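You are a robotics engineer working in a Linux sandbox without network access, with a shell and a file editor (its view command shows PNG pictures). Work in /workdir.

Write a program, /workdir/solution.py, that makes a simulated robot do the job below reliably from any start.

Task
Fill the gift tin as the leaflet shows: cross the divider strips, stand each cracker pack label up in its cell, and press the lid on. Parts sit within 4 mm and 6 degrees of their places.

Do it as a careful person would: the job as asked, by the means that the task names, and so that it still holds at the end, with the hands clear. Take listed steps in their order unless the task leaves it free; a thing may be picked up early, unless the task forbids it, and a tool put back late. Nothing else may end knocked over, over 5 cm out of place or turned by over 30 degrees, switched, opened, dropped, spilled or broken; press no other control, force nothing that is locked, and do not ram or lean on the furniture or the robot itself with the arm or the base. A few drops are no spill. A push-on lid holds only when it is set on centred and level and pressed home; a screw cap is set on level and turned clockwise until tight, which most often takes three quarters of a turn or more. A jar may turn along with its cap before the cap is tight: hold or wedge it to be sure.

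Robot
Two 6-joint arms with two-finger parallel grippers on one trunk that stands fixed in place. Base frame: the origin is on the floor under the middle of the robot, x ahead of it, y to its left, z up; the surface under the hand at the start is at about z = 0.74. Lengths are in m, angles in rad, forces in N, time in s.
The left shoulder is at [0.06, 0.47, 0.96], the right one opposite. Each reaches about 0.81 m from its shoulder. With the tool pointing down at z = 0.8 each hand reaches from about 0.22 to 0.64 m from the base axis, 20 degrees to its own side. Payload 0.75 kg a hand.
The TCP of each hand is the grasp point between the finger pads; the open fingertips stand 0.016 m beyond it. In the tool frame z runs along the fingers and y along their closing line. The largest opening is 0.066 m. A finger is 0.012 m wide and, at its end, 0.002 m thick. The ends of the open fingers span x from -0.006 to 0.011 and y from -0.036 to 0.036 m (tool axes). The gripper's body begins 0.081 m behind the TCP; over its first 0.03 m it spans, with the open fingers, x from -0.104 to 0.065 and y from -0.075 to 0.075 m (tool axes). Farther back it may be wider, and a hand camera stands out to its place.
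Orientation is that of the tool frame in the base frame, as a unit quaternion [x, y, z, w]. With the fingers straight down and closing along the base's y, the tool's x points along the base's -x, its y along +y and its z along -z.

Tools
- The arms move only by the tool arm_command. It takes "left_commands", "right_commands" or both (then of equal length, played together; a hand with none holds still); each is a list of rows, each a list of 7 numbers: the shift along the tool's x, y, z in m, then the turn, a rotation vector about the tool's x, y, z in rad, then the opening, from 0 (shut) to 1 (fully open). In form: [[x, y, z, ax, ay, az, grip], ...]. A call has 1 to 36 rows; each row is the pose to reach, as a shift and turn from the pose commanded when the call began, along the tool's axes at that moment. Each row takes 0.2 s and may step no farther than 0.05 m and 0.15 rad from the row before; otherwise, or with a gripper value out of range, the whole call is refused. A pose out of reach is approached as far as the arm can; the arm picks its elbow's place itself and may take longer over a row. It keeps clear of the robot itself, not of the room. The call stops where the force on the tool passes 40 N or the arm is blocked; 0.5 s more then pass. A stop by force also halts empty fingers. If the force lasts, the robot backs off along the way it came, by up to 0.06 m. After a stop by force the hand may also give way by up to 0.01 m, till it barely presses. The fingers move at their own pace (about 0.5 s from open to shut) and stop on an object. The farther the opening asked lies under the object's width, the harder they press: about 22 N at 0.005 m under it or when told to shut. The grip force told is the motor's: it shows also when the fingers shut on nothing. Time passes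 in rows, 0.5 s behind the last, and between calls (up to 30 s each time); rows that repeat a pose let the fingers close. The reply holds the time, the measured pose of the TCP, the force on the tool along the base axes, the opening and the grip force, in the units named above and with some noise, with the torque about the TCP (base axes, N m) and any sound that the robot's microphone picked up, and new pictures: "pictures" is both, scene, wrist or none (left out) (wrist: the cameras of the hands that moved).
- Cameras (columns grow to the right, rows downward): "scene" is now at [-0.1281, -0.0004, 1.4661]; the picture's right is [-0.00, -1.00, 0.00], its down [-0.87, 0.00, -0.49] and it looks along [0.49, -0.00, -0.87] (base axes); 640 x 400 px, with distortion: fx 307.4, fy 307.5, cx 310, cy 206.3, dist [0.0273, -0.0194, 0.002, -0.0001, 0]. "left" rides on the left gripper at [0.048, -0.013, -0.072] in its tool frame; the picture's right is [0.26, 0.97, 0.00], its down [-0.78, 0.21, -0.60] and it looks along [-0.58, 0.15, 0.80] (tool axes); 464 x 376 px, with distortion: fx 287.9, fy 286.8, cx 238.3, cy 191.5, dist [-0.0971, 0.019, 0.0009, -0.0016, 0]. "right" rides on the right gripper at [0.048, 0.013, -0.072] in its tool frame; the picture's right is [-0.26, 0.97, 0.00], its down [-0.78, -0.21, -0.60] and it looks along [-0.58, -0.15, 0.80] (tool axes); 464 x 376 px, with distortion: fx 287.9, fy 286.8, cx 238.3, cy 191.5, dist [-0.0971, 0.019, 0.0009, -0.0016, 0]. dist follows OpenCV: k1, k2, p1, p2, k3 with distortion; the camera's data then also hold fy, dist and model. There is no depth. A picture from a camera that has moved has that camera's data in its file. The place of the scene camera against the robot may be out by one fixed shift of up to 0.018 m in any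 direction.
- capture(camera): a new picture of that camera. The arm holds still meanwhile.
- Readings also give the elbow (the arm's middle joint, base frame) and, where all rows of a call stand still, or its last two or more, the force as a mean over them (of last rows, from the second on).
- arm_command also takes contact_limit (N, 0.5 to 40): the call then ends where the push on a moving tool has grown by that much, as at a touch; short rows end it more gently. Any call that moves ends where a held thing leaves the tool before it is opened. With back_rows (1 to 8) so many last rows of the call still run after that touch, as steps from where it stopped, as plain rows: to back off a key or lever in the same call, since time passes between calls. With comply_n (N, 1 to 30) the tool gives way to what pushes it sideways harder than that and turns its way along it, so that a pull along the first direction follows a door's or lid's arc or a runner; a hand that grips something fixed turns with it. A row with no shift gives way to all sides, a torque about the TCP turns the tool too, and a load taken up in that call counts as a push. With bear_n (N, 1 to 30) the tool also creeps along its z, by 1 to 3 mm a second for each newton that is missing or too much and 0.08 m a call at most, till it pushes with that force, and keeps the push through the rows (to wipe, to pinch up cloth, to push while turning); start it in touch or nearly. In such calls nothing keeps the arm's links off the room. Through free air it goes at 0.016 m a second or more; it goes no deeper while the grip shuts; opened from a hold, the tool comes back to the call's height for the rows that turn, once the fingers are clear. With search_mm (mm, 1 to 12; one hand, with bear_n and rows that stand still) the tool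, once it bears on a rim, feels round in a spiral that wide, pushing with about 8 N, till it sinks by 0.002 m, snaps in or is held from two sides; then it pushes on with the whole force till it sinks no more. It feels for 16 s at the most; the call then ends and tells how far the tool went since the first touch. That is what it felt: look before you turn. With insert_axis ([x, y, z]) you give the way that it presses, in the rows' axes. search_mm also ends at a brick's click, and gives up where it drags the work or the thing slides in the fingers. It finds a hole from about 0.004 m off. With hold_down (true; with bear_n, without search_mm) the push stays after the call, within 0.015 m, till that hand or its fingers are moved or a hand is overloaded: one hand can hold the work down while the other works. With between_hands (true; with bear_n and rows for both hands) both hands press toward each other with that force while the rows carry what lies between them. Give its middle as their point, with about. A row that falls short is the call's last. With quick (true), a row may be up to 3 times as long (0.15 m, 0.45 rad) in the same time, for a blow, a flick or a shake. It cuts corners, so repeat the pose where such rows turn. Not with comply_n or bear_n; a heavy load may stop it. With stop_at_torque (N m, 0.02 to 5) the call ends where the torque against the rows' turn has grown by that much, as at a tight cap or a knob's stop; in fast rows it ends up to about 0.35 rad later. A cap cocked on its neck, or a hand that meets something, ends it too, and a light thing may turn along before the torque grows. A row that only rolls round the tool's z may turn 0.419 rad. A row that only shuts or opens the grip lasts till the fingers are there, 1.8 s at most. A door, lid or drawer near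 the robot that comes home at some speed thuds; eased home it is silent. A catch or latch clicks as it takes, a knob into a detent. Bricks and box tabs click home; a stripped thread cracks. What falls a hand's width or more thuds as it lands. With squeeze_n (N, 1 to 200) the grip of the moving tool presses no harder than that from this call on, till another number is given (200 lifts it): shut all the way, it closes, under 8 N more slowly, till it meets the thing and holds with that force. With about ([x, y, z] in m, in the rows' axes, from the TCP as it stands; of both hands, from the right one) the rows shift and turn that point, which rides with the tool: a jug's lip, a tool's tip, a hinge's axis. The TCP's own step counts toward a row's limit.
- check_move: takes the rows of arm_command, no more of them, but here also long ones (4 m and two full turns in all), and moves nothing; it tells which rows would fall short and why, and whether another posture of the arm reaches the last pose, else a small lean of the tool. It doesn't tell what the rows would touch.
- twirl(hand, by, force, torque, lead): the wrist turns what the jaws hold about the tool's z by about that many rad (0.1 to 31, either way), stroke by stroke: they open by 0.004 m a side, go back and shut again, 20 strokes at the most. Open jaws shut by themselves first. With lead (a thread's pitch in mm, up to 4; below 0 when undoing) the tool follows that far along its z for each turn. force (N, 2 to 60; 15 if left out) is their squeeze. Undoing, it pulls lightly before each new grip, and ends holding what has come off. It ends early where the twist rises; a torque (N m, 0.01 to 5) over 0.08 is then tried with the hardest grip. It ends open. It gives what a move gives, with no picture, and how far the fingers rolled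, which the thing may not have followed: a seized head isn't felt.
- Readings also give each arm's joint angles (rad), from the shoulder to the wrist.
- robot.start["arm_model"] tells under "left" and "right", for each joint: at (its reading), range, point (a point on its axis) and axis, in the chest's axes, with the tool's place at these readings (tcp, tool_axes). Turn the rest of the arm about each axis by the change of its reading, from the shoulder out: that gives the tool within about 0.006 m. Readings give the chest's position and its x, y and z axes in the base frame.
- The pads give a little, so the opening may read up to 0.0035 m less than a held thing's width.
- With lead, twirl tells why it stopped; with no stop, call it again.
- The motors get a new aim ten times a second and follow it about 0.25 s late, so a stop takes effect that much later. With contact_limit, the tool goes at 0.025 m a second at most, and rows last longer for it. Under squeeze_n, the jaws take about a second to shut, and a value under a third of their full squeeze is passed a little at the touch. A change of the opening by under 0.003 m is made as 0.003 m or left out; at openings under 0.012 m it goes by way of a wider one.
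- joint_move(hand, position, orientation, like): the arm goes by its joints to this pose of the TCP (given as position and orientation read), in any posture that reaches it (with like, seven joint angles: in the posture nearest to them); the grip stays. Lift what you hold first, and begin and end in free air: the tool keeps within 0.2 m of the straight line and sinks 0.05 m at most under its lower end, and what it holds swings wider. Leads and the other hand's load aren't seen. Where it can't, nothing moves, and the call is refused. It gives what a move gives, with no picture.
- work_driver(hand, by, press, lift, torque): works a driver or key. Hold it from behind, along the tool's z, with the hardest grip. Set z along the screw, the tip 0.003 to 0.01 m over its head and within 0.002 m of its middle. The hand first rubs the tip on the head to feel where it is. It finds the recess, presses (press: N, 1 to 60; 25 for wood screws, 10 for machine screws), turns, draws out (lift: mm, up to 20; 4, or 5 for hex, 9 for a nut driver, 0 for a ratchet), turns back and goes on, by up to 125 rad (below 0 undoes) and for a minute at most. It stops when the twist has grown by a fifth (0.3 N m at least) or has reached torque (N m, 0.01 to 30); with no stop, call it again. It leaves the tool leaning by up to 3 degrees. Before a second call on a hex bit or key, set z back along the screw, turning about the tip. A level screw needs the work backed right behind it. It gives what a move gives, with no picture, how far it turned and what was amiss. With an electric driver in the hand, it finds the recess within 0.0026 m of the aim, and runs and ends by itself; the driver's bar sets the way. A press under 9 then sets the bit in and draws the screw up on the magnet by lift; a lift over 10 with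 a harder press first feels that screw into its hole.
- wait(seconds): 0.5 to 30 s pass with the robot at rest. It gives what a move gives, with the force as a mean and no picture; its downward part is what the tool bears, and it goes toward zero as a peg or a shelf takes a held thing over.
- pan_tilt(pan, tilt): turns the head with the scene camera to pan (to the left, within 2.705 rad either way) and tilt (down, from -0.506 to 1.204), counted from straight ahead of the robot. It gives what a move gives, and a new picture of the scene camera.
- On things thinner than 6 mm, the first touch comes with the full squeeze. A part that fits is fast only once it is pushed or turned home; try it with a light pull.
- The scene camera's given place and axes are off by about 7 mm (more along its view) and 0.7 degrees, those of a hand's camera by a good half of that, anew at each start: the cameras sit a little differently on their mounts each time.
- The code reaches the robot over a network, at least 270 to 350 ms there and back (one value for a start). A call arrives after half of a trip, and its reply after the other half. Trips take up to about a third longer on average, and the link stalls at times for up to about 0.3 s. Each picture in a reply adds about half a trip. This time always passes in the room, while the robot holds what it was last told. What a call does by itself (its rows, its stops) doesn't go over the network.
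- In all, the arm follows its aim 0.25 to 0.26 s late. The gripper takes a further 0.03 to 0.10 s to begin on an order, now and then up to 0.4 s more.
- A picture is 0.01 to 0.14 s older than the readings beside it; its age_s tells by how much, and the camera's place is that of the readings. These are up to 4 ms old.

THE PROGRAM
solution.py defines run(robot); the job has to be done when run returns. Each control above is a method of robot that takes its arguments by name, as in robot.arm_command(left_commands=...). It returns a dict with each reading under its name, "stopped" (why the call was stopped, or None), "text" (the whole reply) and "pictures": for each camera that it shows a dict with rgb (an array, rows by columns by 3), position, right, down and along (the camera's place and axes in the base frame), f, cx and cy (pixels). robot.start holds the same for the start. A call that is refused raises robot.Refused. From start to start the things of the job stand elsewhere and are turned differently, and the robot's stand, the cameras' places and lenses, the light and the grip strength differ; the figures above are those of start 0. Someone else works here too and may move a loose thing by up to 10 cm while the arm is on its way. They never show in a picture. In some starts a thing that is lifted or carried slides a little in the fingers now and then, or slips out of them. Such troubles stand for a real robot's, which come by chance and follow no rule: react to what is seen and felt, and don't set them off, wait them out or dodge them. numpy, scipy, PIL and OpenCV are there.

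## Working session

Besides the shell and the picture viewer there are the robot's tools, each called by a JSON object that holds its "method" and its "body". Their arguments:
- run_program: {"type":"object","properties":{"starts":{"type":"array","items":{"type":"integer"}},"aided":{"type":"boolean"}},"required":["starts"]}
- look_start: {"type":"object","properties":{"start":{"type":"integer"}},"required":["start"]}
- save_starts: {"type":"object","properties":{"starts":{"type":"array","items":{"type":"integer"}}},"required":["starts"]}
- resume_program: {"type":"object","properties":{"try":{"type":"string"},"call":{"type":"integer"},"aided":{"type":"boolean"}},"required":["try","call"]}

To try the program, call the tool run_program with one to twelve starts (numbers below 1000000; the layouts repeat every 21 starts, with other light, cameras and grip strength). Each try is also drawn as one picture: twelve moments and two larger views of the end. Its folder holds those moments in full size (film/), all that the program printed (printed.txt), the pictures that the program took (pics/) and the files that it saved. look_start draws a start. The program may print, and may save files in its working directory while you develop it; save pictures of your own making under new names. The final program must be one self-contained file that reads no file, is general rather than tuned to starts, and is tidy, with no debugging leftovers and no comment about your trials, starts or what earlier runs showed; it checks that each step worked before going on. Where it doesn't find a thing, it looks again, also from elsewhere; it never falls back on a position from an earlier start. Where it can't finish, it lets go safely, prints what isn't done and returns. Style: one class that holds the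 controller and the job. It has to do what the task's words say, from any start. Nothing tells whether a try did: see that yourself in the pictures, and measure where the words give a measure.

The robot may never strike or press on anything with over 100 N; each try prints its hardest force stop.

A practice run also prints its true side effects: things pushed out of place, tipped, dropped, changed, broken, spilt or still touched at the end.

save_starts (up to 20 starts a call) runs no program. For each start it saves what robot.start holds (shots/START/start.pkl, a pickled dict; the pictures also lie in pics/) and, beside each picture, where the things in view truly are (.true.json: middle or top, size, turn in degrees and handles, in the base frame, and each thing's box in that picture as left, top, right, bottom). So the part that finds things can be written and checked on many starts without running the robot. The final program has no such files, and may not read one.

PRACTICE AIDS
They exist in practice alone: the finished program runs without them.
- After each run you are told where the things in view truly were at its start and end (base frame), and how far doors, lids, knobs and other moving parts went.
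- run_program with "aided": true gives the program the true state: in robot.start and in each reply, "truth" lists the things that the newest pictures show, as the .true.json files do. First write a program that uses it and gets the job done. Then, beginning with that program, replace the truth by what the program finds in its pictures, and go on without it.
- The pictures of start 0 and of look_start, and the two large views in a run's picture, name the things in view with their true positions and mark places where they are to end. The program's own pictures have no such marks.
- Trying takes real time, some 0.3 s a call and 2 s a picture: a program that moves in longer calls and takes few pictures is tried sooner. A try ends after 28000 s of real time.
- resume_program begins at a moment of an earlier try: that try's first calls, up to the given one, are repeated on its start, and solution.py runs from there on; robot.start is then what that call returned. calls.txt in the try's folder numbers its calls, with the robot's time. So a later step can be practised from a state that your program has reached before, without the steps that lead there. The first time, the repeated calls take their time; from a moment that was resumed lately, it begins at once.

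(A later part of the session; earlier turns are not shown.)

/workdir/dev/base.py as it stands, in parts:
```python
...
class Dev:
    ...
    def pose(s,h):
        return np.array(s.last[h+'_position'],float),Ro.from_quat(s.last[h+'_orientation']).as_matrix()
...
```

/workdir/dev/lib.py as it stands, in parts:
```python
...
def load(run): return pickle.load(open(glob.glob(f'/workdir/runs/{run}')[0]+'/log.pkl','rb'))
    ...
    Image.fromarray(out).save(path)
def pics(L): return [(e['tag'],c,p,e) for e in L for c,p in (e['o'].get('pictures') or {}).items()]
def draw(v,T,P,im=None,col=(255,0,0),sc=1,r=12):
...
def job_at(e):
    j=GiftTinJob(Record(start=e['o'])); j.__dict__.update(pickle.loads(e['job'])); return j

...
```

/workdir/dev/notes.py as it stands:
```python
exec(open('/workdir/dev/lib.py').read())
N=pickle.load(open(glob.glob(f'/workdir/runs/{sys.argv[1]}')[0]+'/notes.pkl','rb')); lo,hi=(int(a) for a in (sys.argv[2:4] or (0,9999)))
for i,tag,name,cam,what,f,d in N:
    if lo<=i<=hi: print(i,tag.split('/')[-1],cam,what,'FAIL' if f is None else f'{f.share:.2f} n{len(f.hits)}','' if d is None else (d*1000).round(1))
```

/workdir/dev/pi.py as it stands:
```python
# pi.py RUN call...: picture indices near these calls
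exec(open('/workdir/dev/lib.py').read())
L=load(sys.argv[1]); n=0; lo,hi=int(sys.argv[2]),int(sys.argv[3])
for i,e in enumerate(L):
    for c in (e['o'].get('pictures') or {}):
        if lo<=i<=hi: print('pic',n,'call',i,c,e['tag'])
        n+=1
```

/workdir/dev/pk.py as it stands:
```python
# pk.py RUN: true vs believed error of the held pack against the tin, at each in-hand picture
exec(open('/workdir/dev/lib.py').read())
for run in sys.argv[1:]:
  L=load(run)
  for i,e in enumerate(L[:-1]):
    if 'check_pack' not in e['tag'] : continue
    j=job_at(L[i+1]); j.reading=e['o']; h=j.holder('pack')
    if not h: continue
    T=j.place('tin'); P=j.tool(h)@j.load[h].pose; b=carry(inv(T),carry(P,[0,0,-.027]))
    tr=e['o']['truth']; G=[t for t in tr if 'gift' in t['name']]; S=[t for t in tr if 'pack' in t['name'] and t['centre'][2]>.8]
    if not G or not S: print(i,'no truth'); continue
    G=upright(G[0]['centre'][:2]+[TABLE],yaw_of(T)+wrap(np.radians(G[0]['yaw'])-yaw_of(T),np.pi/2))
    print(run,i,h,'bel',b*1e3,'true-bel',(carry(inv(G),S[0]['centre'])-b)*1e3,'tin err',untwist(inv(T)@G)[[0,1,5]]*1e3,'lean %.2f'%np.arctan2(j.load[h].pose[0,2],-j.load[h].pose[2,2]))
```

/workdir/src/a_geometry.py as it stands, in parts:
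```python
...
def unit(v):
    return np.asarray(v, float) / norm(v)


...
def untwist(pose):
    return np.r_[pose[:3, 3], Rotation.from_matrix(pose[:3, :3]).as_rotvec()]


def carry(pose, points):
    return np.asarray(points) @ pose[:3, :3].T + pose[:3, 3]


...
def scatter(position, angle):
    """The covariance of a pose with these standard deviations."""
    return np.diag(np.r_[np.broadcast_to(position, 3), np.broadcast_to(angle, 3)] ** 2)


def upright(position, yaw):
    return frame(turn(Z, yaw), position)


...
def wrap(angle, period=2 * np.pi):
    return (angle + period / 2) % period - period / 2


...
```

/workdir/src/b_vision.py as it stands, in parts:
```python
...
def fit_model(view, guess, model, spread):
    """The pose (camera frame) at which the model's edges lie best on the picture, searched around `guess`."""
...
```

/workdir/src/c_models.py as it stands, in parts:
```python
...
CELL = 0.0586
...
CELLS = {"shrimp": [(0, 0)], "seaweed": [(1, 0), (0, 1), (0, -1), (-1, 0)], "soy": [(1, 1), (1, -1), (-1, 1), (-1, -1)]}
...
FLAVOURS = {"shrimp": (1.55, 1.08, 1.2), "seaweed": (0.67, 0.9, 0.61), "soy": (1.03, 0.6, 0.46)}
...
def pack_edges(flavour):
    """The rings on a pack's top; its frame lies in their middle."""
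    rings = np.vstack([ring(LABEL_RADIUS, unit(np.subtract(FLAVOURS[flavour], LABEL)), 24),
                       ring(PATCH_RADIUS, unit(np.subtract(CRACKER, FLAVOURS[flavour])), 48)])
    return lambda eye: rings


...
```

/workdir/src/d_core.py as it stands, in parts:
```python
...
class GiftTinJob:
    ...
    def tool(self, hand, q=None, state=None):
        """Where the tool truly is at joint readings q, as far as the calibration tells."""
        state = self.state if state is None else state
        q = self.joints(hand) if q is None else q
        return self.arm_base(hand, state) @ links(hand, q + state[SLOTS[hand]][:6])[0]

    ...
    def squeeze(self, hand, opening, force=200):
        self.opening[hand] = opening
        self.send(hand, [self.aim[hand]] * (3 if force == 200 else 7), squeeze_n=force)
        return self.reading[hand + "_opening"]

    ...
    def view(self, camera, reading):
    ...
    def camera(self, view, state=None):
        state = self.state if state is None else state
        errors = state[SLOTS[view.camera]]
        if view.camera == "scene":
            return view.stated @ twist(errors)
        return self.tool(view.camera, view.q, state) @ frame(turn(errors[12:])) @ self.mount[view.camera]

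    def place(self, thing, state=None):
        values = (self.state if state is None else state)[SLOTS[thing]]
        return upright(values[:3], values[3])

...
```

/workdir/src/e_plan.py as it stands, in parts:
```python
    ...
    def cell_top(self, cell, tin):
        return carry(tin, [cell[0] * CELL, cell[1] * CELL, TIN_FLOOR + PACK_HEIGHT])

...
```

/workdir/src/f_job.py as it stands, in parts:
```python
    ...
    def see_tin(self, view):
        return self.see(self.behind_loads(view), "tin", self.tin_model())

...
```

{"method": "run_program", "body": {"starts": [0,1,2,3,7,8], "aided": true}}

```text
start 0: the program ran to its end; ended at 1519 s after 490 calls; force stops 0; side effects: none; picture: runs/030_start0/film.png
truly, at the start (base frame, m): gift tin middle [0.523, 0.014, 0.772], turned -88.0 degrees; divider strip middle [0.521, -0.118, 0.765], turned -2.0 degrees; divider strip middle [0.52, -0.152, 0.765], turned -2.0 degrees; divider strip middle [0.519, -0.186, 0.765], turned -2.0 degrees; divider strip middle [0.518, -0.22, 0.765], turned -2.0 degrees; seaweed cracker pack middle [0.294, 0.079, 0.767], turned 13.0 degrees; soy cracker pack middle [0.354, 0.173, 0.767], turned 73.0 degrees; soy cracker pack middle [0.353, 0.442, 0.767], turned 82.0 degrees; soy cracker pack middle [0.378, 0.025, 0.767], turned -82.0 degrees; seaweed cracker pack middle [0.298, 0.286, 0.767], turned -118.0 degrees; shrimp cracker pack middle [0.72, 0.401, 0.767], turned 162.0 degrees; seaweed cracker pack middle [0.552, 0.174, 0.767], turned 128.0 degrees; seaweed cracker pack middle [0.678, 0.287, 0.767], turned 52.0 degrees; soy cracker pack middle [0.439, 0.199, 0.767], turned 114.0 degrees; tin lid middle [0.387, -0.365, 0.794], turned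 -115.0 degrees; scorched heating bar middle [0.53, 0.505, 0.758], turned 0.0 degrees
truly, at the end (base frame, m): gift tin middle [0.303, 0.01, 0.772], turned -89.0 degrees; tin lid middle [0.303, 0.01, 0.799], turned -89.0 degrees; lid block middle [0.387, -0.365, 0.77], turned -115.0 degrees; thumb nut middle [0.48, 0.662, 0.817], turned -90.0 degrees; scorched heating bar middle [0.53, 0.505, 0.758], turned 0.0 degrees; bar rest middle [0.53, 0.505, 0.746], turned 0.0 degrees; new heating bar middle [0.48, 0.78, 0.801], turned -90.0 degrees
!! 22 set_aside/take_pack/glide stopped in row 11 (left hand): the held thing left the tool; the commanded pose is now the measured one []
@ 22 set_aside/take_pack/glide: Looking again: the left arm was stopped.
@ 157 next_step/set_strip/sight_across_strip: Looking again: the tin isn't where it was.
The tin is filled and closed.
packs 9 worst [ 2.6 -1.   0. ]
calls 491 pics 82

start 1: the program ran to its end; ended at 1286 s after 426 calls; force stops 0; side effects: none; picture: runs/030_start1/film.png
truly, at the start (base frame, m): gift tin middle [0.515, 0.04, 0.772], turned -89.0 degrees; divider strip middle [0.544, -0.11, 0.765], turned 2.0 degrees; divider strip middle [0.546, -0.144, 0.765], turned 2.0 degrees; divider strip middle [0.547, -0.178, 0.765], turned 2.0 degrees; divider strip middle [0.549, -0.212, 0.765], turned 2.0 degrees; seaweed cracker pack middle [0.653, -0.056, 0.767], turned 89.0 degrees; soy cracker pack middle [0.416, 0.275, 0.767], turned 15.0 degrees; soy cracker pack middle [0.634, 0.273, 0.767], turned 88.0 degrees; soy cracker pack middle [0.35, 0.149, 0.767], turned -107.0 degrees; seaweed cracker pack middle [0.546, 0.376, 0.767], turned -170.0 degrees; shrimp cracker pack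 middle [0.556, 0.292, 0.767], turned -139.0 degrees; seaweed cracker pack middle [0.564, 0.182, 0.767], turned -69.0 degrees; seaweed cracker pack middle [0.478, 0.193, 0.767], turned -167.0 degrees; soy cracker pack middle [0.654, 0.357, 0.767], turned -47.0 degrees; tin lid middle [0.427, -0.349, 0.794], turned -87.0 degrees; strip rack middle [0.546, -0.161, 0.749], turned -88.0 degrees
truly, at the end (base frame, m): gift tin middle [0.292, 0.011, 0.772], turned -89.0 degrees; tin lid middle [0.292, 0.011, 0.799], turned -89.0 degrees; lid block middle [0.427, -0.349, 0.77], turned -87.0 degrees; thumb nut middle [0.48, 0.662, 0.817], turned -90.0 degrees; scorched heating bar middle [0.53, 0.505, 0.758], turned 0.0 degrees; bar rest middle [0.53, 0.505, 0.746], turned 0.0 degrees; new heating bar middle [0.48, 0.78, 0.801], turned -90.0 degrees
The tin is filled and closed.
packs 9 worst [ 1.9 -1.   0. ]
calls 427 pics 68

start 2: the program ran to its end; ended at 1356 s after 438 calls; force stops 0; side effects: none; picture: runs/030_start2/film.png
truly, at the start (base frame, m): gift tin middle [0.484, 0.036, 0.772], turned -90.0 degrees; divider strip middle [0.502, -0.088, 0.765], turned 2.0 degrees; divider strip middle [0.503, -0.122, 0.765], turned 2.0 degrees; divider strip middle [0.504, -0.156, 0.765], turned 2.0 degrees; divider strip middle [0.505, -0.19, 0.765], turned 2.0 degrees; seaweed cracker pack middle [0.456, 0.184, 0.767], turned -112.0 degrees; soy cracker pack middle [0.708, 0.363, 0.767], turned 105.0 degrees; soy cracker pack middle [0.472, 0.326, 0.767], turned 49.0 degrees; soy cracker pack middle [0.658, 0.177, 0.767], turned -7.0 degrees; seaweed cracker pack middle [0.311, 0.073, 0.767], turned -180.0 degrees; shrimp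 cracker pack middle [0.609, 0.356, 0.767], turned 104.0 degrees; seaweed cracker pack middle [0.572, 0.182, 0.767], turned -167.0 degrees; seaweed cracker pack middle [0.643, 0.281, 0.767], turned -175.0 degrees; soy cracker pack middle [0.365, 0.238, 0.767], turned 138.0 degrees; tin lid middle [0.517, -0.341, 0.794], turned -82.0 degrees; strip rack middle [0.503, -0.139, 0.749], turned -88.0 degrees
truly, at the end (base frame, m): gift tin middle [0.296, 0.013, 0.772], turned -90.0 degrees; tin lid middle [0.296, 0.013, 0.799], turned 0.0 degrees; thumb nut middle [0.48, 0.662, 0.817], turned -90.0 degrees; scorched heating bar middle [0.53, 0.505, 0.758], turned 0.0 degrees; lid block middle [0.517, -0.34, 0.77], turned -82.0 degrees; bar rest middle [0.53, 0.505, 0.746], turned 0.0 degrees; new heating bar middle [0.48, 0.78, 0.801], turned -90.0 degrees
@ 213 set_pack/take_pack/grasp: Looking again: the left hand missed the pack.
The tin is filled and closed.
packs 9 worst [ 3.6 -1.   0. ]
calls 439 pics 76

start 3: the program ran to its end; ended at 1488 s after 476 calls; force stops 0; side effects: none; picture: runs/030_start3/film.png
truly, at the start (base frame, m): gift tin middle [0.51, -0.07, 0.772], turned -90.0 degrees; divider strip middle [0.427, -0.237, 0.765], turned -1.0 degrees; divider strip middle [0.427, -0.271, 0.765], turned -1.0 degrees; divider strip middle [0.426, -0.305, 0.765], turned -1.0 degrees; divider strip middle [0.425, -0.339, 0.765], turned -1.0 degrees; seaweed cracker pack middle [0.478, 0.191, 0.767], turned -2.0 degrees; soy cracker pack middle [0.409, 0.274, 0.767], turned -112.0 degrees; soy cracker pack middle [0.335, -0.027, 0.767], turned 130.0 degrees; soy cracker pack middle [0.626, -0.221, 0.767], turned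 -98.0 degrees; seaweed cracker pack middle [0.378, 0.131, 0.767], turned 151.0 degrees; shrimp cracker pack middle [0.748, 0.263, 0.767], turned -170.0 degrees; seaweed cracker pack middle [0.625, 0.085, 0.767], turned -106.0 degrees; seaweed cracker pack middle [0.578, 0.208, 0.767], turned 135.0 degrees; soy cracker pack middle [0.672, 0.173, 0.767], turned 175.0 degrees; tin lid middle [0.426, -0.494, 0.794], turned -69.0 degrees; strip rack middle [0.426, -0.288, 0.749], turned -91.0 degrees
truly, at the end (base frame, m): gift tin middle [0.293, 0.012, 0.772], turned -90.0 degrees; tin lid middle [0.293, 0.012, 0.799], turned 90.0 degrees; lid block middle [0.426, -0.495, 0.77], turned -69.0 degrees; thumb nut middle [0.48, 0.562, 0.817], turned -90.0 degrees; new heating bar middle [0.48, 0.68, 0.801], turned -90.0 degrees; strip rack middle [0.426, -0.288, 0.749], turned -91.0 degrees; scorched heating bar middle [0.53, 0.405, 0.758], turned 0.0 degrees; bar rest middle [0.53, 0.405, 0.746], turned 0.0 degrees; press bar middle [0.599, 0.68, 0.908], turned to 100.0 degrees (shut 0.0, open 100.0)
truly, parts that move: press bar turns from 0 (shut) to 100 (open) degrees: 100 at the start, 100 to 100 on the way, 100 at the end
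@ 233 set_pack/take_pack/grasp: Looking again: the left hand missed the pack.
The tin is filled and closed.
packs 9 worst [ 3.9 -1.   0. ]
calls 477 pics 78

start 7: the program ran to its end; ended at 1521 s after 478 calls; force stops 0; side effects: none; picture: runs/030_start7/film.png
truly, at the start (base frame, m): gift tin middle [0.564, -0.071, 0.772], turned -14.0 degrees; divider strip middle [0.499, -0.209, 0.765], turned -1.0 degrees; divider strip middle [0.499, -0.243, 0.765], turned -1.0 degrees; divider strip middle [0.499, -0.277, 0.765], turned -1.0 degrees; divider strip middle [0.498, -0.311, 0.765], turned -1.0 degrees; seaweed cracker pack middle [0.529, 0.152, 0.767], turned 14.0 degrees; soy cracker pack middle [0.324, 0.254, 0.767], turned 67.0 degrees; soy cracker pack middle [0.433, 0.24, 0.767], turned 179.0 degrees; soy cracker pack middle [0.558, 0.234, 0.767], turned -159.0 degrees; seaweed cracker pack middle [0.418, 0.094, 0.767], turned -63.0 degrees; shrimp cracker pack middle [0.432, 0.321, 0.767], turned -93.0 degrees; seaweed cracker pack middle [0.36, -0.1, 0.767], turned 146.0 degrees; seaweed cracker pack middle [0.671, 0.252, 0.767], turned 54.0 degrees; soy cracker pack middle [0.391, 0.011, 0.767], turned 149.0 degrees; tin lid middle [0.507, -0.459, 0.794], turned -84.0 degrees; strip rack middle [0.499, -0.26, 0.749], turned -91.0 degrees
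truly, at the end (base frame, m): gift tin middle [0.299, 0.01, 0.772], turned -2.0 degrees; tin lid middle [0.299, 0.009, 0.8], turned -2.0 degrees; thumb nut middle [0.48, 0.562, 0.817], turned -90.0 degrees; lid block middle [0.507, -0.459, 0.77], turned -84.0 degrees; new heating bar middle [0.48, 0.68, 0.801], turned -90.0 degrees; scorched heating bar middle [0.53, 0.405, 0.758], turned 0.0 degrees; bar rest middle [0.53, 0.405, 0.746], turned 0.0 degrees; press bar middle [0.599, 0.68, 0.908], turned to 100.0 degrees (shut 0.0, open 100.0); strip rack middle [0.499, -0.261, 0.749], turned -91.0 degrees
truly, parts that move: press bar turns from 0 (shut) to 100 (open) degrees: 100 at the start, 100 to 100 on the way, 100 at the end
@ 38 set_aside/take_pack/grasp: Looking again: the left hand missed the pack.
The tin is filled and closed.
packs 9 worst [ 3. -1.  0.]
calls 479 pics 82

start 8: the program ran to its end; ended at 390 s after 110 calls; force stops 0; side effects: tin strip is still touched; picture: runs/030_start8/film.png
truly, at the start (base frame, m): gift tin middle [0.518, -0.082, 0.772], turned -85.0 degrees; divider strip middle [0.548, -0.207, 0.765], turned -2.0 degrees; divider strip middle [0.547, -0.241, 0.765], turned -2.0 degrees; divider strip middle [0.546, -0.275, 0.765], turned -2.0 degrees; divider strip middle [0.544, -0.309, 0.765], turned -2.0 degrees; seaweed cracker pack middle [0.458, 0.262, 0.767], turned 169.0 degrees; soy cracker pack middle [0.358, 0.161, 0.767], turned 128.0 degrees; soy cracker pack middle [0.292, 0.279, 0.767], turned 122.0 degrees; soy cracker pack middle [0.359, 0.03, 0.767], turned 116.0 degrees; seaweed cracker pack middle [0.473, 0.065, 0.767], turned 91.0 degrees; shrimp cracker pack middle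 [0.508, 0.159, 0.767], turned 144.0 degrees; seaweed cracker pack middle [0.589, 0.143, 0.767], turned -2.0 degrees; seaweed cracker pack middle [0.703, 0.25, 0.767], turned -22.0 degrees; soy cracker pack middle [0.613, 0.247, 0.767], turned -143.0 degrees; tin lid middle [0.403, -0.434, 0.794], turned -94.0 degrees; scorched heating bar middle [0.53, 0.405, 0.758], turned 0.0 degrees
truly, at the end (base frame, m): gift tin middle [0.517, -0.083, 0.772], turned -85.0 degrees; divider strip middle [0.487, -0.087, 0.761], turned -85.0 degrees; divider strip middle [0.292, -0.468, 1.032], turned 3.0 degrees; divider strip middle [0.546, -0.275, 0.765], turned -2.0 degrees; divider strip middle [0.544, -0.309, 0.765], turned -2.0 degrees; seaweed cracker pack middle [0.458, 0.262, 0.767], turned 169.0 degrees; soy cracker pack middle [0.358, 0.161, 0.767], turned 128.0 degrees; soy cracker pack middle [0.292, 0.279, 0.767], turned 122.0 degrees; soy cracker pack middle [0.359, 0.03, 0.767], turned 116.0 degrees; seaweed cracker pack middle [0.473, 0.065, 0.767], turned 91.0 degrees; shrimp cracker pack middle [0.508, 0.159, 0.767], turned 144.0 degrees; seaweed cracker pack middle [0.589, 0.143, 0.767], turned -2.0 degrees; seaweed cracker pack middle [0.703, 0.25, 0.767], turned -22.0 degrees; soy cracker pack middle [0.613, 0.247, 0.767], turned -143.0 degrees; tin lid middle [0.403, -0.434, 0.794], turned -94.0 degrees; lid block middle [0.403, -0.434, 0.77], turned -94.0 degrees
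@ 63 next_step/set_strip/glide: Looking again: the right arm can't reach along its way.
@ 72 next_step/set_strip: Looking again: the strip's seat is out of reach.
@ 79 next_step/set_strip: Looking again: the strip's seat is out of reach.
@ 85 next_step/set_strip: Looking again: the strip's seat is out of reach.
@ 91 next_step/set_strip: Looking again: the strip's seat is out of reach.
@ 97 next_step/set_strip: Looking again: the strip's seat is out of reach.
@ 104 next_step/set_strip: Looking again: the strip's seat is out of reach.
@ 110 next_step/set_strip: Looking again: the strip's seat is out of reach.
Not done.
calls 111 pics 37
```

```bash
cd /workdir && cat > dev/mv.py <<'E'
# mv.py RUN...: things whose true place jumped between pictures
exec(open('/workdir/dev/lib.py').read())
L=load(sys.argv[1]); lo,hi=int(sys.argv[2]),int(sys.argv[3]); h=sys.argv[4] if len(sys.argv)>4 else 'left'
last=None
for i in range(1,hi+1):
    e=L[i]; o=e['o']; s=''
    if o.get('pictures') and o.get('truth'):
        if last is None: last=list(L[0]['o']['truth'])
        for t in o['truth']:
            if not any(u['name']==t['name'] and norm(np.subtract(u['centre'],t['centre']))<.003 for u in last):
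                s+=f" [{t['name'][:7]} {t['centre']} yaw{t['yaw']} tilt{t.get('tilt')}]"; last.append(t)
    if i>=lo:
        j=job_at(e); print(i,e['tag'][-24:],e['call'][:4],np.round(j.tool(h)[:3,3]*1000),o[h+'_opening'],np.round(o[h+'_force']),s[:400])
E
python3 dev/mv.py 030_start2 207 217; python3 dev/mv.py 030_start3 227 237; python3 dev/mv.py 030_start7 32 42; python3 dev/mv.py 030_start0 19 26; python3 dev/notes.py 030_start0 150 166;  python3 dev/pk.py 030_start2 030_start3 030_start7 | cut -c5-
```

```text
207 set_pack/take_pack/swing arm_ [639. 282. 885.] 0.0658 [-7.  3. -2.] 
208 set_pack/take_pack/glide arm_ [648. 278. 824.] 0.0658 [-5.  1. -1.] 
209 set_pack/take_pack/glide arm_ [648. 276. 803.] 0.0658 [ 5. -2. -0.] 
210 take_pack/glide/glide arm_ [647. 277. 801.] 0.0658 [-9.  2.  0.] 
211 take_pack/glide/glide arm_ [647. 278. 800.] 0.0658 [ 4. -2. -1.] 
212 take_pack/glide/glide arm_ [648. 279. 798.] 0.0658 [12. -3. -2.] 
213 take_pack/grasp/squeeze arm_ [647. 280. 799.] 0.0 [ 1. -1. -2.] 
214 aw_both/withdraw/squeeze arm_ [647. 280. 799.] 0.012 [ 2. -0. -1.] 
215 draw_both/withdraw/glide arm_ [647. 280. 847.] 0.012 [17. -5.  1.] 
216 withdraw/park/swing arm_ [ 301.  468. 1053.] 0.066 [-1.  0.  2.] 
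217 park/swing/jump join [ 301.  469. 1053.] 0.066 [ 2. -1.  3.] 
227 set_pack/take_pack/swing arm_ [562.  64. 875.] 0.0657 [-14.  12.  -0.] 
228 set_pack/take_pack/swing arm_ [604.  86. 877.] 0.0657 [-3.  3. -3.] 
229 take_pack/swing/jump join [604.  86. 877.] 0.0657 [-10.   9.  -2.] 
230 _step/set_pack/take_pack capt [604.  86. 877.] 0.0657 [-10.   9.  -2.] 
231 set_pack/take_pack/glide arm_ [623.  81. 820.] 0.0657 [ 6. -5.  0.] 
232 set_pack/take_pack/glide arm_ [622.  81. 797.] 0.0657 [ 3. -3. -1.] 
233 take_pack/grasp/squeeze arm_ [623.  81. 797.] 0.0 [-5.  5. -1.] 
234 aw_both/withdraw/squeeze arm_ [622.  80. 796.] 0.012 [-2.  2. -0.] 
235 draw_both/withdraw/glide arm_ [623.  79. 849.] 0.012 [10. -7.  1.] 
236 withdraw/park/swing arm_ [ 524.  351. 1023.] 0.0659 [15. -4.  1.] 
237 withdraw/park/swing arm_ [ 307.  466. 1054.] 0.0659 [4. 1. 2.] 
32 take_pack/park/swing arm_ [ 300.  469. 1052.] 0.066 [0. 1. 1.] 
33 park/swing/jump join [ 300.  469. 1052.] 0.066 [-1. -0. -0.] 
34 et_aside/take_pack/swing arm_ [396.   8. 883.] 0.066 [-6.  9. -3.] 
35 _tin/set_aside/take_pack capt [396.   8. 883.] 0.066 [-6.  9. -3.]  [seaweed [0.278, -0.181, 0.767] yaw-63.0 tilt0]
36 et_aside/take_pack/glide arm_ [397.   8. 818.] 0.066 [ 6. -7. -3.] 
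37 et_aside/take_pack/glide arm_ [396.   9. 798.] 0.066 [-1.  0. -2.] 
38 take_pack/grasp/squeeze arm_ [396.   9. 799.] 0.0 [ 0. -1. -2.] 
39 aw_both/withdraw/squeeze arm_ [396.   9. 799.] 0.012 [-0.  0. -3.] 
40 draw_both/withdraw/glide arm_ [396.   9. 841.] 0.012 [ 15. -21.  -2.] 
41 withdraw/park/swing arm_ [ 300.  469. 1050.] 0.066 [-1. -1. -1.] 
42 park/swing/jump join [ 300.  469. 1050.] 0.066 [-2. -1. -4.] 
19 et_aside/take_pack/glide arm_ [299.  79. 823.] 0.0659 [-2.  3. -1.] 
20 et_aside/take_pack/glide arm_ [298.  78. 800.] 0.0659 [-1.  3. -2.] 
21 take_pack/grasp/squeeze arm_ [298.  78. 800.] 0.0477 [-1.  3. -1.] 
22 et_aside/take_pack/glide arm_ [298.  79. 875.] 0.0133 [-1.  1. -1.] 
23 aw_both/withdraw/squeeze arm_ [298.  79. 875.] 0.0253 [-1.  1. -0.] 
24 withdraw/park/swing arm_ [ 296.  474. 1054.] 0.0659 [ 2. -1.  2.] 
25 park/swing/jump join [ 296.  474. 1054.] 0.0659 [-3.  1. -2.] 
26 look_over capt [ 296.  474. 1054.] 0.0659 [-3.  1. -2.] 
157 watch_tin left tin FAIL 
163 look_over scene lid 0.99 n136 
163 look_over scene tin 0.87 n159 
163 look_over scene rack 0.98 n58 
165 study_tin left tin 0.98 n126 
start2 196 left bel [  0.58  -0.56 109.13] true-bel [-0.58 -0.44 -0.13] tin err [-1.37  1.55 -4.12] lean -0.01
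start2 240 left bel [ 56.79   0.92 110.95] true-bel [-0.79  0.08  0.05] tin err [-1.38  1.52 -2.74] lean -0.22
start2 257 left bel [ -0.61 -59.55 111.72] true-bel [0.61 0.55 0.28] tin err [-1.04  1.55 -0.95] lean -0.11
start2 275 left bel [  1.31  59.13 109.99] true-bel [-0.31 -2.13  1.01] tin err [-1.51  1.57  0.54] lean 0.01
start2 294 left bel [-59.48   0.3  108.97] true-bel [ 1.48 -1.3   0.03] tin err [-1.19  1.35 -0.19] lean -0.01
start2 319 left bel [-58.78  58.87 109.22] true-bel [-0.22 -0.87  0.78] tin err [-1.17  1.35 -0.27] lean 0.56
start2 342 left bel [ 58.57  57.08 110.92] true-bel [1.43 0.92 0.08] tin err [-2.77  0.23 -0.51] lean 0.55
start2 364 left bel [-59.01 -58.58 111.13] true-bel [ 1.01 -0.42 -0.13] tin err [-0.85  1.27 -7.97] lean -0.00
start2 383 left bel [ 59.42 -56.09 110.73] true-bel [-1.42 -0.91  0.27] tin err [-0.56  1.84 -7.34] lean -0.11
start3 218 left bel [ -0.67  -0.24 109.82] true-bel [-0.33  1.24  0.18] tin err [-3.    3.21 -0.8 ] lean 0.00
start3 260 left bel [ 57.74   1.2  108.7 ] true-bel [-1.74  0.8   0.3 ] tin err [-3.11  3.35 -0.93] lean -0.11
start3 277 left bel [  0.77 -60.2  113.87] true-bel [0.23 1.2  0.13] tin err [-2.7   2.94  1.38] lean -0.00
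start3 297 left bel [  0.61  58.36 110.58] true-bel [-0.61 -1.36 -0.58] tin err [-3.93  2.66  4.05] lean -0.00
start3 333 left bel [-58.21   2.3  109.89] true-bel [ 1.21 -0.3   0.11] tin err [-3.25  2.8   5.99] lean -0.00
start3 354 left bel [-60.03  59.11 110.76] true-bel [ 0.03 -0.11  0.24] tin err [-3.26  2.79  5.93] lean 0.53
start3 377 right bel [ 57.05  60.74 111.34] true-bel [-2.05 -1.74  1.66] tin err [-2.82  4.27  3.21] lean -0.21
start3 396 left bel [-59.57 -57.59 109.07] true-bel [ 1.57 -1.41 -0.07] tin err [-2.82  4.29  3.19] lean 0.00
start3 418 left bel [ 58.18 -58.13 106.62] true-bel [-1.18  0.13  0.38] tin err [-2.44  4.21  0.68] lean -0.11
start7 264 left bel [  0.2   -0.9  101.85] true-bel [-1.2   0.86  0.15] tin err [ -2.81  -0.91 -13.66] lean -0.01
start7 265 left bel [  0.03  -0.66 101.89] true-bel [-1.03  0.62  0.11] tin err [ -3.04  -0.68 -14.37] lean -0.01
start7 282 left bel [  1.17 -57.7  109.11] true-bel [ 0.79  1.73 -0.11] tin err [ -3.04  -0.68 -14.46] lean -0.34
start7 283 left bel [  1.15 -57.5  109.  ] true-bel [ 0.8   1.53 -0.  ] tin err [ -2.88  -0.43 -17.41] lean -0.34
start7 301 left bel [ 58.65   0.09 109.51] true-bel [-0.61 -0.07  0.49] tin err [ -3.44   0.07 -19.58] lean -0.00
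start7 321 right bel [-59.28  -0.82 109.55] true-bel [ 1.28 -0.2   0.45] tin err [ -2.78  -0.17 -13.94] lean -0.00
start7 344 left bel [  0.08  57.47 109.38] true-bel [-1.03 -1.47  0.62] tin err [ -2.72  -1.03 -10.27] lean 0.00
start7 363 left bel [-60.08 -57.82 106.78] true-bel [ 1.07 -0.27  0.22] tin err [ -2.75  -0.64 -16.24] lean 0.01
start7 381 left bel [ 58.11  59.29 111.58] true-bel [-2.14 -0.3   0.42] tin err [ -2.61  -0.88 -14.41] lean 0.00
start7 400 left bel [-60.03  58.36 109.84] true-bel [-2.   -1.49  0.16] tin err [ -2.61  -0.88 -14.45] lean 0.01
start7 421 right bel [ 58.33 -59.76 108.35] true-bel [-1.24  0.71  0.65] tin err [ -2.14  -0.92 -17.34] lean -0.00
```

```bash
cd /workdir && python3 dev/mv.py 030_start2 203 224 | grep -E "capt|\[s"; python3 dev/mv.py 030_start3 228 246 | grep -E "capt|\[s"; python3 dev/mv.py 030_start7 36 52 | grep -E "capt|\[s";  python3 dev/mv.py 030_start0 26 36 | grep -E "capt|\[s"; python3 dev/mv.py 030_start0 140 166 right| grep -E "capt|\[s"; python3 dev/pi.py 030_start0 157 157
cat > dev/fin.py <<'E'
# fin.py RUN...: final pack offsets per cell (mean of truth) and lid press record
exec(open('/workdir/dev/lib.py').read())
for run in sys.argv[1:]:
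  L=load(run); k=[i for i,e in enumerate(L) if 'take_lid' in e['tag']]; seen={}
  for i,e in enumerate(L[:k[0] if k else None]):
    tr=(e['o'].get('truth') or []) if e['o'].get('pictures') else []
    T=[t for t in tr if 'gift' in t['name']]
    if not T: continue
    T=upright(T[0]['centre'],wrap(np.radians(T[0]['yaw']),np.pi/2))
    for t in tr:
        p=carry(inv(T),t['centre'])
        if 'pack' in t['name'] and np.abs(p[:2]).max()<.09 and p[2]<.01:
            c=np.rint(p[:2]/CELL); seen.setdefault(tuple(int(a) for a in c),[]).append((p[:2]-c*CELL)*1000)
  print(run,' '.join(f'{c}:{v[0].round(1)}>{v[-1].round(1)}' for c,v in seen.items()))
  if '-l' in sys.argv[0:1] or True:
    print('  ',[(i,e['o']['left_force'][2],'snap' in e['o']['text']) for i,e in enumerate(L) if e['tag'].endswith('lean')],[(t['centre'],t['tilt']) for t in L[max(i for i,e in enumerate(L) if e['o'].get('pictures'))]['o']['truth'] if 'tin lid' in t['name']])
E
python3 dev/fin.py 030_start0 030_start1 030_start2 030_start3 030_start7
```

```text
204 step/set_pack/lower_pack capt [297.  10. 887.] 0.0658 [  8. -15.   0.]  [shrimp  [0.295, 0.013, 0.771] yaw52.0 tilt0]
206 _step/set_pack/take_pack capt [637. 282. 886.] 0.0658 [-3.  1. -3.]  [leaflet [0.814, 0.083, 0.873] yaw-89.0 tilt0]
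218 look_over capt [ 301.  469. 1053.] 0.066 [ 2. -1.  3.]  [seaweed [0.656, 0.345, 0.767] yaw-178.0 tilt0]
220 look_over/study_tin capt [298.  23. 908.] 0.066 [ 1. -0. -2.] 
223 look_over/study_tin capt [267.  92. 879.] 0.066 [-1.  2. -3.] 
230 _step/set_pack/take_pack capt [604.  86. 877.] 0.0657 [-10.   9.  -2.] 
238 look_over capt [ 307.  466. 1054.] 0.0659 [4. 1. 2.]  [seaweed [0.603, 0.006, 0.767] yaw-108.0 tilt0]
240 look_over/study_tin capt [293.  20. 912.] 0.0659 [ 0. -0. -2.] 
243 look_over/study_tin capt [265.  89. 884.] 0.0659 [ 0. -2. -1.] 
246 look_over/study_tin capt [ 307.  465. 1054.] 0.0659 [-1.  0. -2.] 
43 look_over capt [ 300.  469. 1050.] 0.066 [-2. -1. -4.]  [soy cra [0.37, -0.076, 0.767] yaw154.0 tilt0]
45 look_over/study_tin capt [540. -33. 912.] 0.066 [-16.  13.  -1.] 
48 look_over/study_tin capt [475.  17. 926.] 0.066 [-10.  14.  -4.] 
51 look_over/study_tin capt [ 300.  470. 1051.] 0.066 [1. 0. 1.] 
26 look_over capt [ 296.  474. 1054.] 0.0659 [-3.  1. -2.] 
28 look_over/study_tin capt [495.  55. 907.] 0.0659 [ 4. -3.  0.] 
31 look_over/study_tin capt [467.  85. 885.] 0.0659 [ 2. -2. -2.] 
34 look_over/study_tin capt [ 296.  474. 1052.] 0.0659 [ 2. -0.  1.] 
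145 t_across_strip/watch_tin capt [326.  16. 854.] 0.0013 [-3. -4. -1.]  [divider [0.324, 0.01, 0.833] yaw-90.0 tilt90]
148 _strip/sight_along_strip capt [328.  17. 837.] 0.0013 [4. 8. 2.]  [gift ti [0.295, 0.01, 0.772] yaw-90.0 tilt0] [divider [0.325, 0.011, 0.816] yaw-90.0 tilt90]
157 t_across_strip/watch_tin capt [323.  17. 851.] 0.0013 [ 4.  8. -1.]  [gift ti [0.299, 0.011, 0.795] yaw-89.0 tilt16] [divider [0.273, 0.011, 0.777] yaw-89.0 tilt107] [divider [0.321, 0.011, 0.83] yaw-90.0 tilt89]
163 look_over capt [ 305. -464. 1050.] 0.0013 [-6.  0. -2.]  [gift ti [0.305, 0.011, 0.772] yaw-89.0 tilt0] [divider [0.276, 0.01, 0.761] yaw-89.0 tilt90] [divider [0.297, -0.466, 1.029] yaw179.0 tilt88]
165 look_over/study_tin capt [ 306. -465. 1051.] 0.0013 [-4.  1. -1.] 
pic 30 call 157 left set_strip/sight_across_strip/watch_tin
030_start0 (0, 0):[-1.  0.]>[0. 1.] (0, -1):[0.  2.6]>[0.  2.6] (1, 0):[-0.6 -1. ]>[ 0.4 -1. ] (0, 1):[-1.  -1.6]>[-0.  -1.6] (-1, 0):[0.6 0. ]>[1.6 1. ] (-1, -1):[0.6 1.6]>[0.6 1.6] (1, 1):[-0.6 -1.6]>[-0.6 -1.6] (-1, 1):[-0.4  0.4]>[-0.4  0.4] (1, -1):[-1.6  1.6]>[-1.6  1.6]
   [(483, 12.3, False), (484, 16.8, False), (485, 19.2, True), (486, -2.7, False)] [([0.303, 0.01, 0.799], 0)]
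030_start1 (0, 0):[0. 1.]>[0. 1.] (0, -1):[-0.   0.6]>[1.  0.6] (1, 0):[-1.6  0. ]>[-0.6 -0. ] (-1, 0):[ 1.6 -1. ]>[ 1.6 -1. ] (0, 1):[ 0.  -0.6]>[ 1.  -1.6] (1, -1):[-1.6 -0.4]>[-0.6 -0.4] (-1, -1):[1.6 0.6]>[1.6 0.6] (1, 1):[-1.6 -0.6]>[-0.6 -0.6] (-1, 1):[-0.4 -0.6]>[-0.4 -0.6]
   [(418, 7.2, False), (419, 12.5, False), (420, 19.1, False), (421, 21.3, True), (422, -4.2, False)] [([0.292, 0.011, 0.799], 0)]
030_start2 (0, 0):[-1.  0.]>[-1.  0.] (1, 0):[-0.6 -1. ]>[-0.6 -1. ] (0, -1):[1.  1.6]>[0.  1.6] (0, 1):[ 0.  -3.6]>[ 0.  -3.6] (-1, 0):[ 1.6 -2. ]>[ 1.6 -2. ] (-1, 1):[0.6 0.4]>[0.6 0.4] (1, 1):[0.4 0.4]>[0.4 0.4] (-1, -1):[ 1.6 -1.4]>[ 1.6 -1.4] (1, -1):[ 0.4 -0.4]>[ 0.4 -0.4]
   [(430, 9.7, False), (431, 13.8, False), (432, 21.4, True), (433, -0.8, False)] [([0.296, 0.013, 0.799], 0)]
030_start3 (0, 0):[0. 0.]>[ 0. -1.] (1, 0):[-1.6  1. ]>[-1.6  0. ] (0, -1):[1.  0.6]>[0.  0.6] (0, 1):[-1.  -0.6]>[ 0.  -0.6] (-1, 0):[ 0.6 -1. ]>[ 0.6 -1. ] (-1, 1):[-2.4  0.4]>[-1.4  0.4] (1, 1):[-2.6 -2.6]>[-2.6 -2.6] (-1, -1):[-0.4  0.6]>[-0.4  0.6] (1, -1):[-3.6  1.6]>[-3.6  1.6]
   [(468, 9.0, False), (469, 16.6, False), (470, 19.3, True), (471, -4.1, False)] [([0.293, 0.012, 0.799], 0)]
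030_start7 (0, 0):[0. 0.]>[0. 0.] (0, -1):[1.  1.6]>[-0.   1.6] (1, 0):[-1.6 -0. ]>[-1.6  1. ] (-1, 0):[0.5 1. ]>[0.5 1. ] (0, 1):[-1.  -1.6]>[-1.  -0.6] (-1, -1):[ 1.6 -0.4]>[ 1.6 -0.4] (1, 1):[-2.6 -0.6]>[-2.6 -0.6] (-1, 1):[-2.4 -1.7]>[-2.4 -1.7] (1, -1):[-1.6  2.6]>[-1.6  2.6]
   [(473, 11.0, True), (474, 0.5, False)] [([0.299, 0.009, 0.8], 0)]
```

```bash
cd /workdir && cat > tmp/r.py <<'E'
exec(open('/workdir/dev/lib.py').read())
from collections import defaultdict
D=defaultdict(list)
for run in ('030_start0','030_start1','030_start2','030_start3','030_start7'):
    N=pickle.load(open(f'/workdir/runs/{run}/notes.pkl','rb'))
    for i,tag,name,cam,what,f,d in N:
        if what!='tin' or f is None or cam=='scene': continue
        E=f.edges; eye=inv(f.pose)[:3,3]
        for e,m,h in zip(E,f.misses,f.hits):
            if abs(m)>1.5: continue
            k=np.abs(e[:2]).argmax(); out=np.zeros(3); out[k]=np.sign(e[k]); r=abs(e[k])
            ray=e[:3]-eye; ang=np.degrees(np.arctan2(ray@out,-ray[2]))
            mm=m*norm(ray)/288*1000*np.sign(e[6:9]@out)
            D[(tag.split('/')[-1][:9],round(r*1e3,1),round(e[2]*1e3,1),int(ang//15*15))].append(mm)
for k in sorted(D):
    if len(D[k])>100: print(k,len(D[k]),np.round(np.mean(D[k]),2),np.round(np.std(D[k]),2))
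E
python3 tmp/r.py
```

```text
('check_pac', np.float64(85.2), np.float64(6.3), 15) 535 0.01 0.31
('check_pac', np.float64(85.3), np.float64(6.3), 15) 128 -0.09 0.25
('check_pac', np.float64(87.8), np.float64(64.0), 15) 535 -0.04 0.22
('check_pac', np.float64(87.8), np.float64(64.0), 30) 480 0.03 0.19
('sight_alo', np.float64(85.2), np.float64(6.3), 15) 268 0.2 0.4
('sight_alo', np.float64(85.2), np.float64(6.3), 30) 399 -0.01 0.18
('sight_alo', np.float64(87.8), np.float64(64.0), 15) 165 -0.03 0.11
('sight_alo', np.float64(87.8), np.float64(64.0), 30) 192 -0.02 0.12
('sight_alo', np.float64(87.8), np.float64(64.0), 45) 131 0.13 0.37
('study_tin', np.float64(85.2), np.float64(6.3), 0) 525 0.09 0.3
('study_tin', np.float64(85.2), np.float64(6.3), 15) 1244 0.03 0.1
('study_tin', np.float64(85.2), np.float64(6.3), 30) 658 -0.04 0.16
('study_tin', np.float64(85.2), np.float64(6.3), 45) 325 -0.24 0.2
('study_tin', np.float64(85.3), np.float64(6.3), 0) 114 0.12 0.3
('study_tin', np.float64(85.3), np.float64(6.3), 15) 133 0.03 0.09
('study_tin', np.float64(86.8), np.float64(64.0), -30) 379 0.05 0.1
('study_tin', np.float64(86.8), np.float64(64.0), -15) 320 0.03 0.11
('study_tin', np.float64(87.8), np.float64(64.0), 0) 695 -0.01 0.24
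('study_tin', np.float64(87.8), np.float64(64.0), 15) 972 -0.08 0.28
('study_tin', np.float64(87.8), np.float64(64.0), 30) 678 0.0 0.18
('study_tin', np.float64(87.8), np.float64(64.0), 45) 976 0.09 0.24
('study_tin', np.float64(88.8), np.float64(1.0), -15) 653 -0.35 0.45
('watch_tin', np.float64(85.2), np.float64(6.3), 0) 277 -0.11 0.51
('watch_tin', np.float64(85.2), np.float64(6.3), 15) 424 0.11 0.21
('watch_tin', np.float64(85.2), np.float64(6.3), 30) 398 -0.06 0.19
('watch_tin', np.float64(85.2), np.float64(6.3), 45) 118 -0.13 0.18
('watch_tin', np.float64(85.3), np.float64(6.3), 30) 132 -0.1 0.12
('watch_tin', np.float64(86.8), np.float64(64.0), -45) 330 0.09 0.21
('watch_tin', np.float64(86.8), np.float64(64.0), -30) 796 0.12 0.27
('watch_tin', np.float64(87.7), np.float64(64.0), 45) 178 0.11 0.43
('watch_tin', np.float64(87.8), np.float64(64.0), 0) 352 0.1 0.22
('watch_tin', np.float64(87.8), np.float64(64.0), 15) 237 0.11 0.47
('watch_tin', np.float64(87.8), np.float64(64.0), 30) 684 0.03 0.24
('watch_tin', np.float64(87.8), np.float64(64.0), 45) 564 0.04 0.43
('watch_tin', np.float64(88.8), np.float64(1.0), -30) 411 -0.29 0.54
('watch_tin', np.float64(88.8), np.float64(1.0), -15) 528 -0.73 0.47
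('watch_tin', np.float64(88.8), np.float64(64.0), 0) 104 0.12 0.35
```

```bash
cd /workdir && cat > tmp/r.py <<'E'
exec(open('/workdir/dev/lib.py').read())
A=[];B=[];C=[];S=[]
for run in ('030_start0','030_start1','030_start2','030_start3','030_start7'):
    N=pickle.load(open(f'/workdir/runs/{run}/notes.pkl','rb')); L=load(run); a=[];b=[];c=[];s=[]
    for i,tag,name,cam,what,f,d in N:
        if f is None: continue
        e=L[i]
        if what=='pack':
            j=job_at(e); v=j.view(cam,e['o']); fl=min(FLAVOURS,key=lambda k:norm(pack_edges(k)(0)[0,9:12]-f.edges[0,9:12]))
            P=j.camera(v)@f.pose; a.append((norm(f.pose[:3,3])*1e3,(P[2,3]-.794)*1e3,np.median(f.misses[norm(f.edges[:,:2],axis=1)<.015]),np.median(f.misses[norm(f.edges[:,:2],axis=1)>.015])))
        if name=='see_load' and 'check_pack' in tag: b.append((norm(f.pose[:3,3])*1e3,*(d*1e3),np.median(f.misses[norm(f.edges[:,:2],axis=1)<.015]),np.median(f.misses[norm(f.edges[:,:2],axis=1)>.015])))
        if what=='tin' and 'check_pack' in tag:
            j0=job_at(e); j1=job_at(L[i+1]); j1.reading=j0.reading=e['o']; h=cam
            p0=inv(j0.place('tin'))@j0.tool(h); p1=inv(j1.place('tin'))@j1.tool(h); c.append(untwist(inv(p0)@p1)*1e3)
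    for i,e in enumerate(L[:-1]):
        if e['tag'].endswith('lower_pack') and e['o'].get('pictures'):
            j=job_at(e); cam=list(e['o']['pictures'])[0]; v=j.view(cam,e['o']); new=[k for k in job_at(L[i+1]).filled if k not in j.filled]
            if not new: continue
            cell=new[0]; fl=next(n for n in CELLS if cell in CELLS[n]); j.filled[cell]=fl; f=j.see_tin(v)
            T=j.place('tin'); guess=inv(j.camera(v))@upright(j.cell_top(cell,T),0)
            fit=fit_model(v,guess,pack_edges(fl),scatter([0.002,0.002,0.002],[0.03,0.03,0.001])); P=inv(T)@j.camera(v)@fit.pose
            tr=e['o']['truth']; G=[t for t in tr if 'gift' in t['name']][0]; G=upright(G['centre'],wrap(np.radians(G['yaw']),np.pi/2))
            p=min((carry(inv(G),t['centre']) for t in tr if 'pack' in t['name']),key=lambda p:norm(p[:2]-np.multiply(cell,CELL)))
            tool=inv(T)@j.tool(cam); ex=unit(tool[:2,0]); ey=np.array([-ex[1],ex[0]])
            m=P[:2,3]-np.multiply(cell,CELL); t=p[:2]-np.multiply(cell,CELL)
            s.append(np.array([m@ex,m@ey,P[2,3]-.058,t@ex,t@ey,0.001*bool(f)])*1e3)
    print(run,'hover',np.mean(a,0),'\n  hand',np.mean(b,0),'\n  tinpull',np.mean(c,0),'\n  after: meas x,y,z true x,y, tin seen',np.mean(s,0),np.std(np.array(s)[:,:2]-np.array(s)[:,3:5],0))
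E
python3 tmp/r.py
```

```text
030_start0 hover [169.43  -1.68   0.17  -0.04] 
  hand [89.62  0.09  0.39  0.81  0.76  1.47 -0.    0.04 -0.02] 
  tinpull [ 0.43 -0.08  0.01 -0.03  0.01 -0.33] 
  after: meas x,y,z true x,y, tin seen [ 0.35  0.03 -2.2   1.34  0.27  1.  ] [0.64 0.37]
030_start1 hover [164.48  -1.59   0.16  -0.03] 
  hand [83.78  0.03  0.15  0.83 -0.58 -2.33 -0.    0.06 -0.02] 
  tinpull [ 0.35  0.24  0.04  0.1  -0.01  0.3 ] 
  after: meas x,y,z true x,y, tin seen [ 0.48 -0.28 -2.31  1.02 -0.16  1.  ] [0.51 0.81]
030_start2 hover [173.1   -1.34   0.09  -0.02] 
  hand [92.25  0.14  0.34  1.24 -0.81 -0.58 -0.   -0.   -0.01] 
  tinpull [ 0.31  0.25 -0.01 -0.09  0.05 -0.14] 
  after: meas x,y,z true x,y, tin seen [ 0.72 -0.01 -2.09  0.89 -0.1   1.  ] [0.68 0.99]
030_start3 hover [170.54  -1.33   0.03  -0.  ] 
  hand [90.61  0.36  0.25  0.94 -0.38  1.75  0.   -0.04 -0.  ] 
  tinpull [ 0.3   0.45 -0.02  0.01  0.02 -0.98] 
  after: meas x,y,z true x,y, tin seen [ 0.75 -0.2  -1.75  1.57  0.12  0.89] [0.75 0.76]
030_start7 hover [171.03  -1.54   0.12  -0.02] 
  hand [91.47 -0.04  0.07  0.29 -0.22 -0.29 -0.   -0.05  0.01] 
  tinpull [ 0.42 -0.06  0.02  0.02 -0.01  0.05] 
  after: meas x,y,z true x,y, tin seen [ 0.26 -0.62 -2.09  1.24 -0.7   1.  ] [0.57 0.75]
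```

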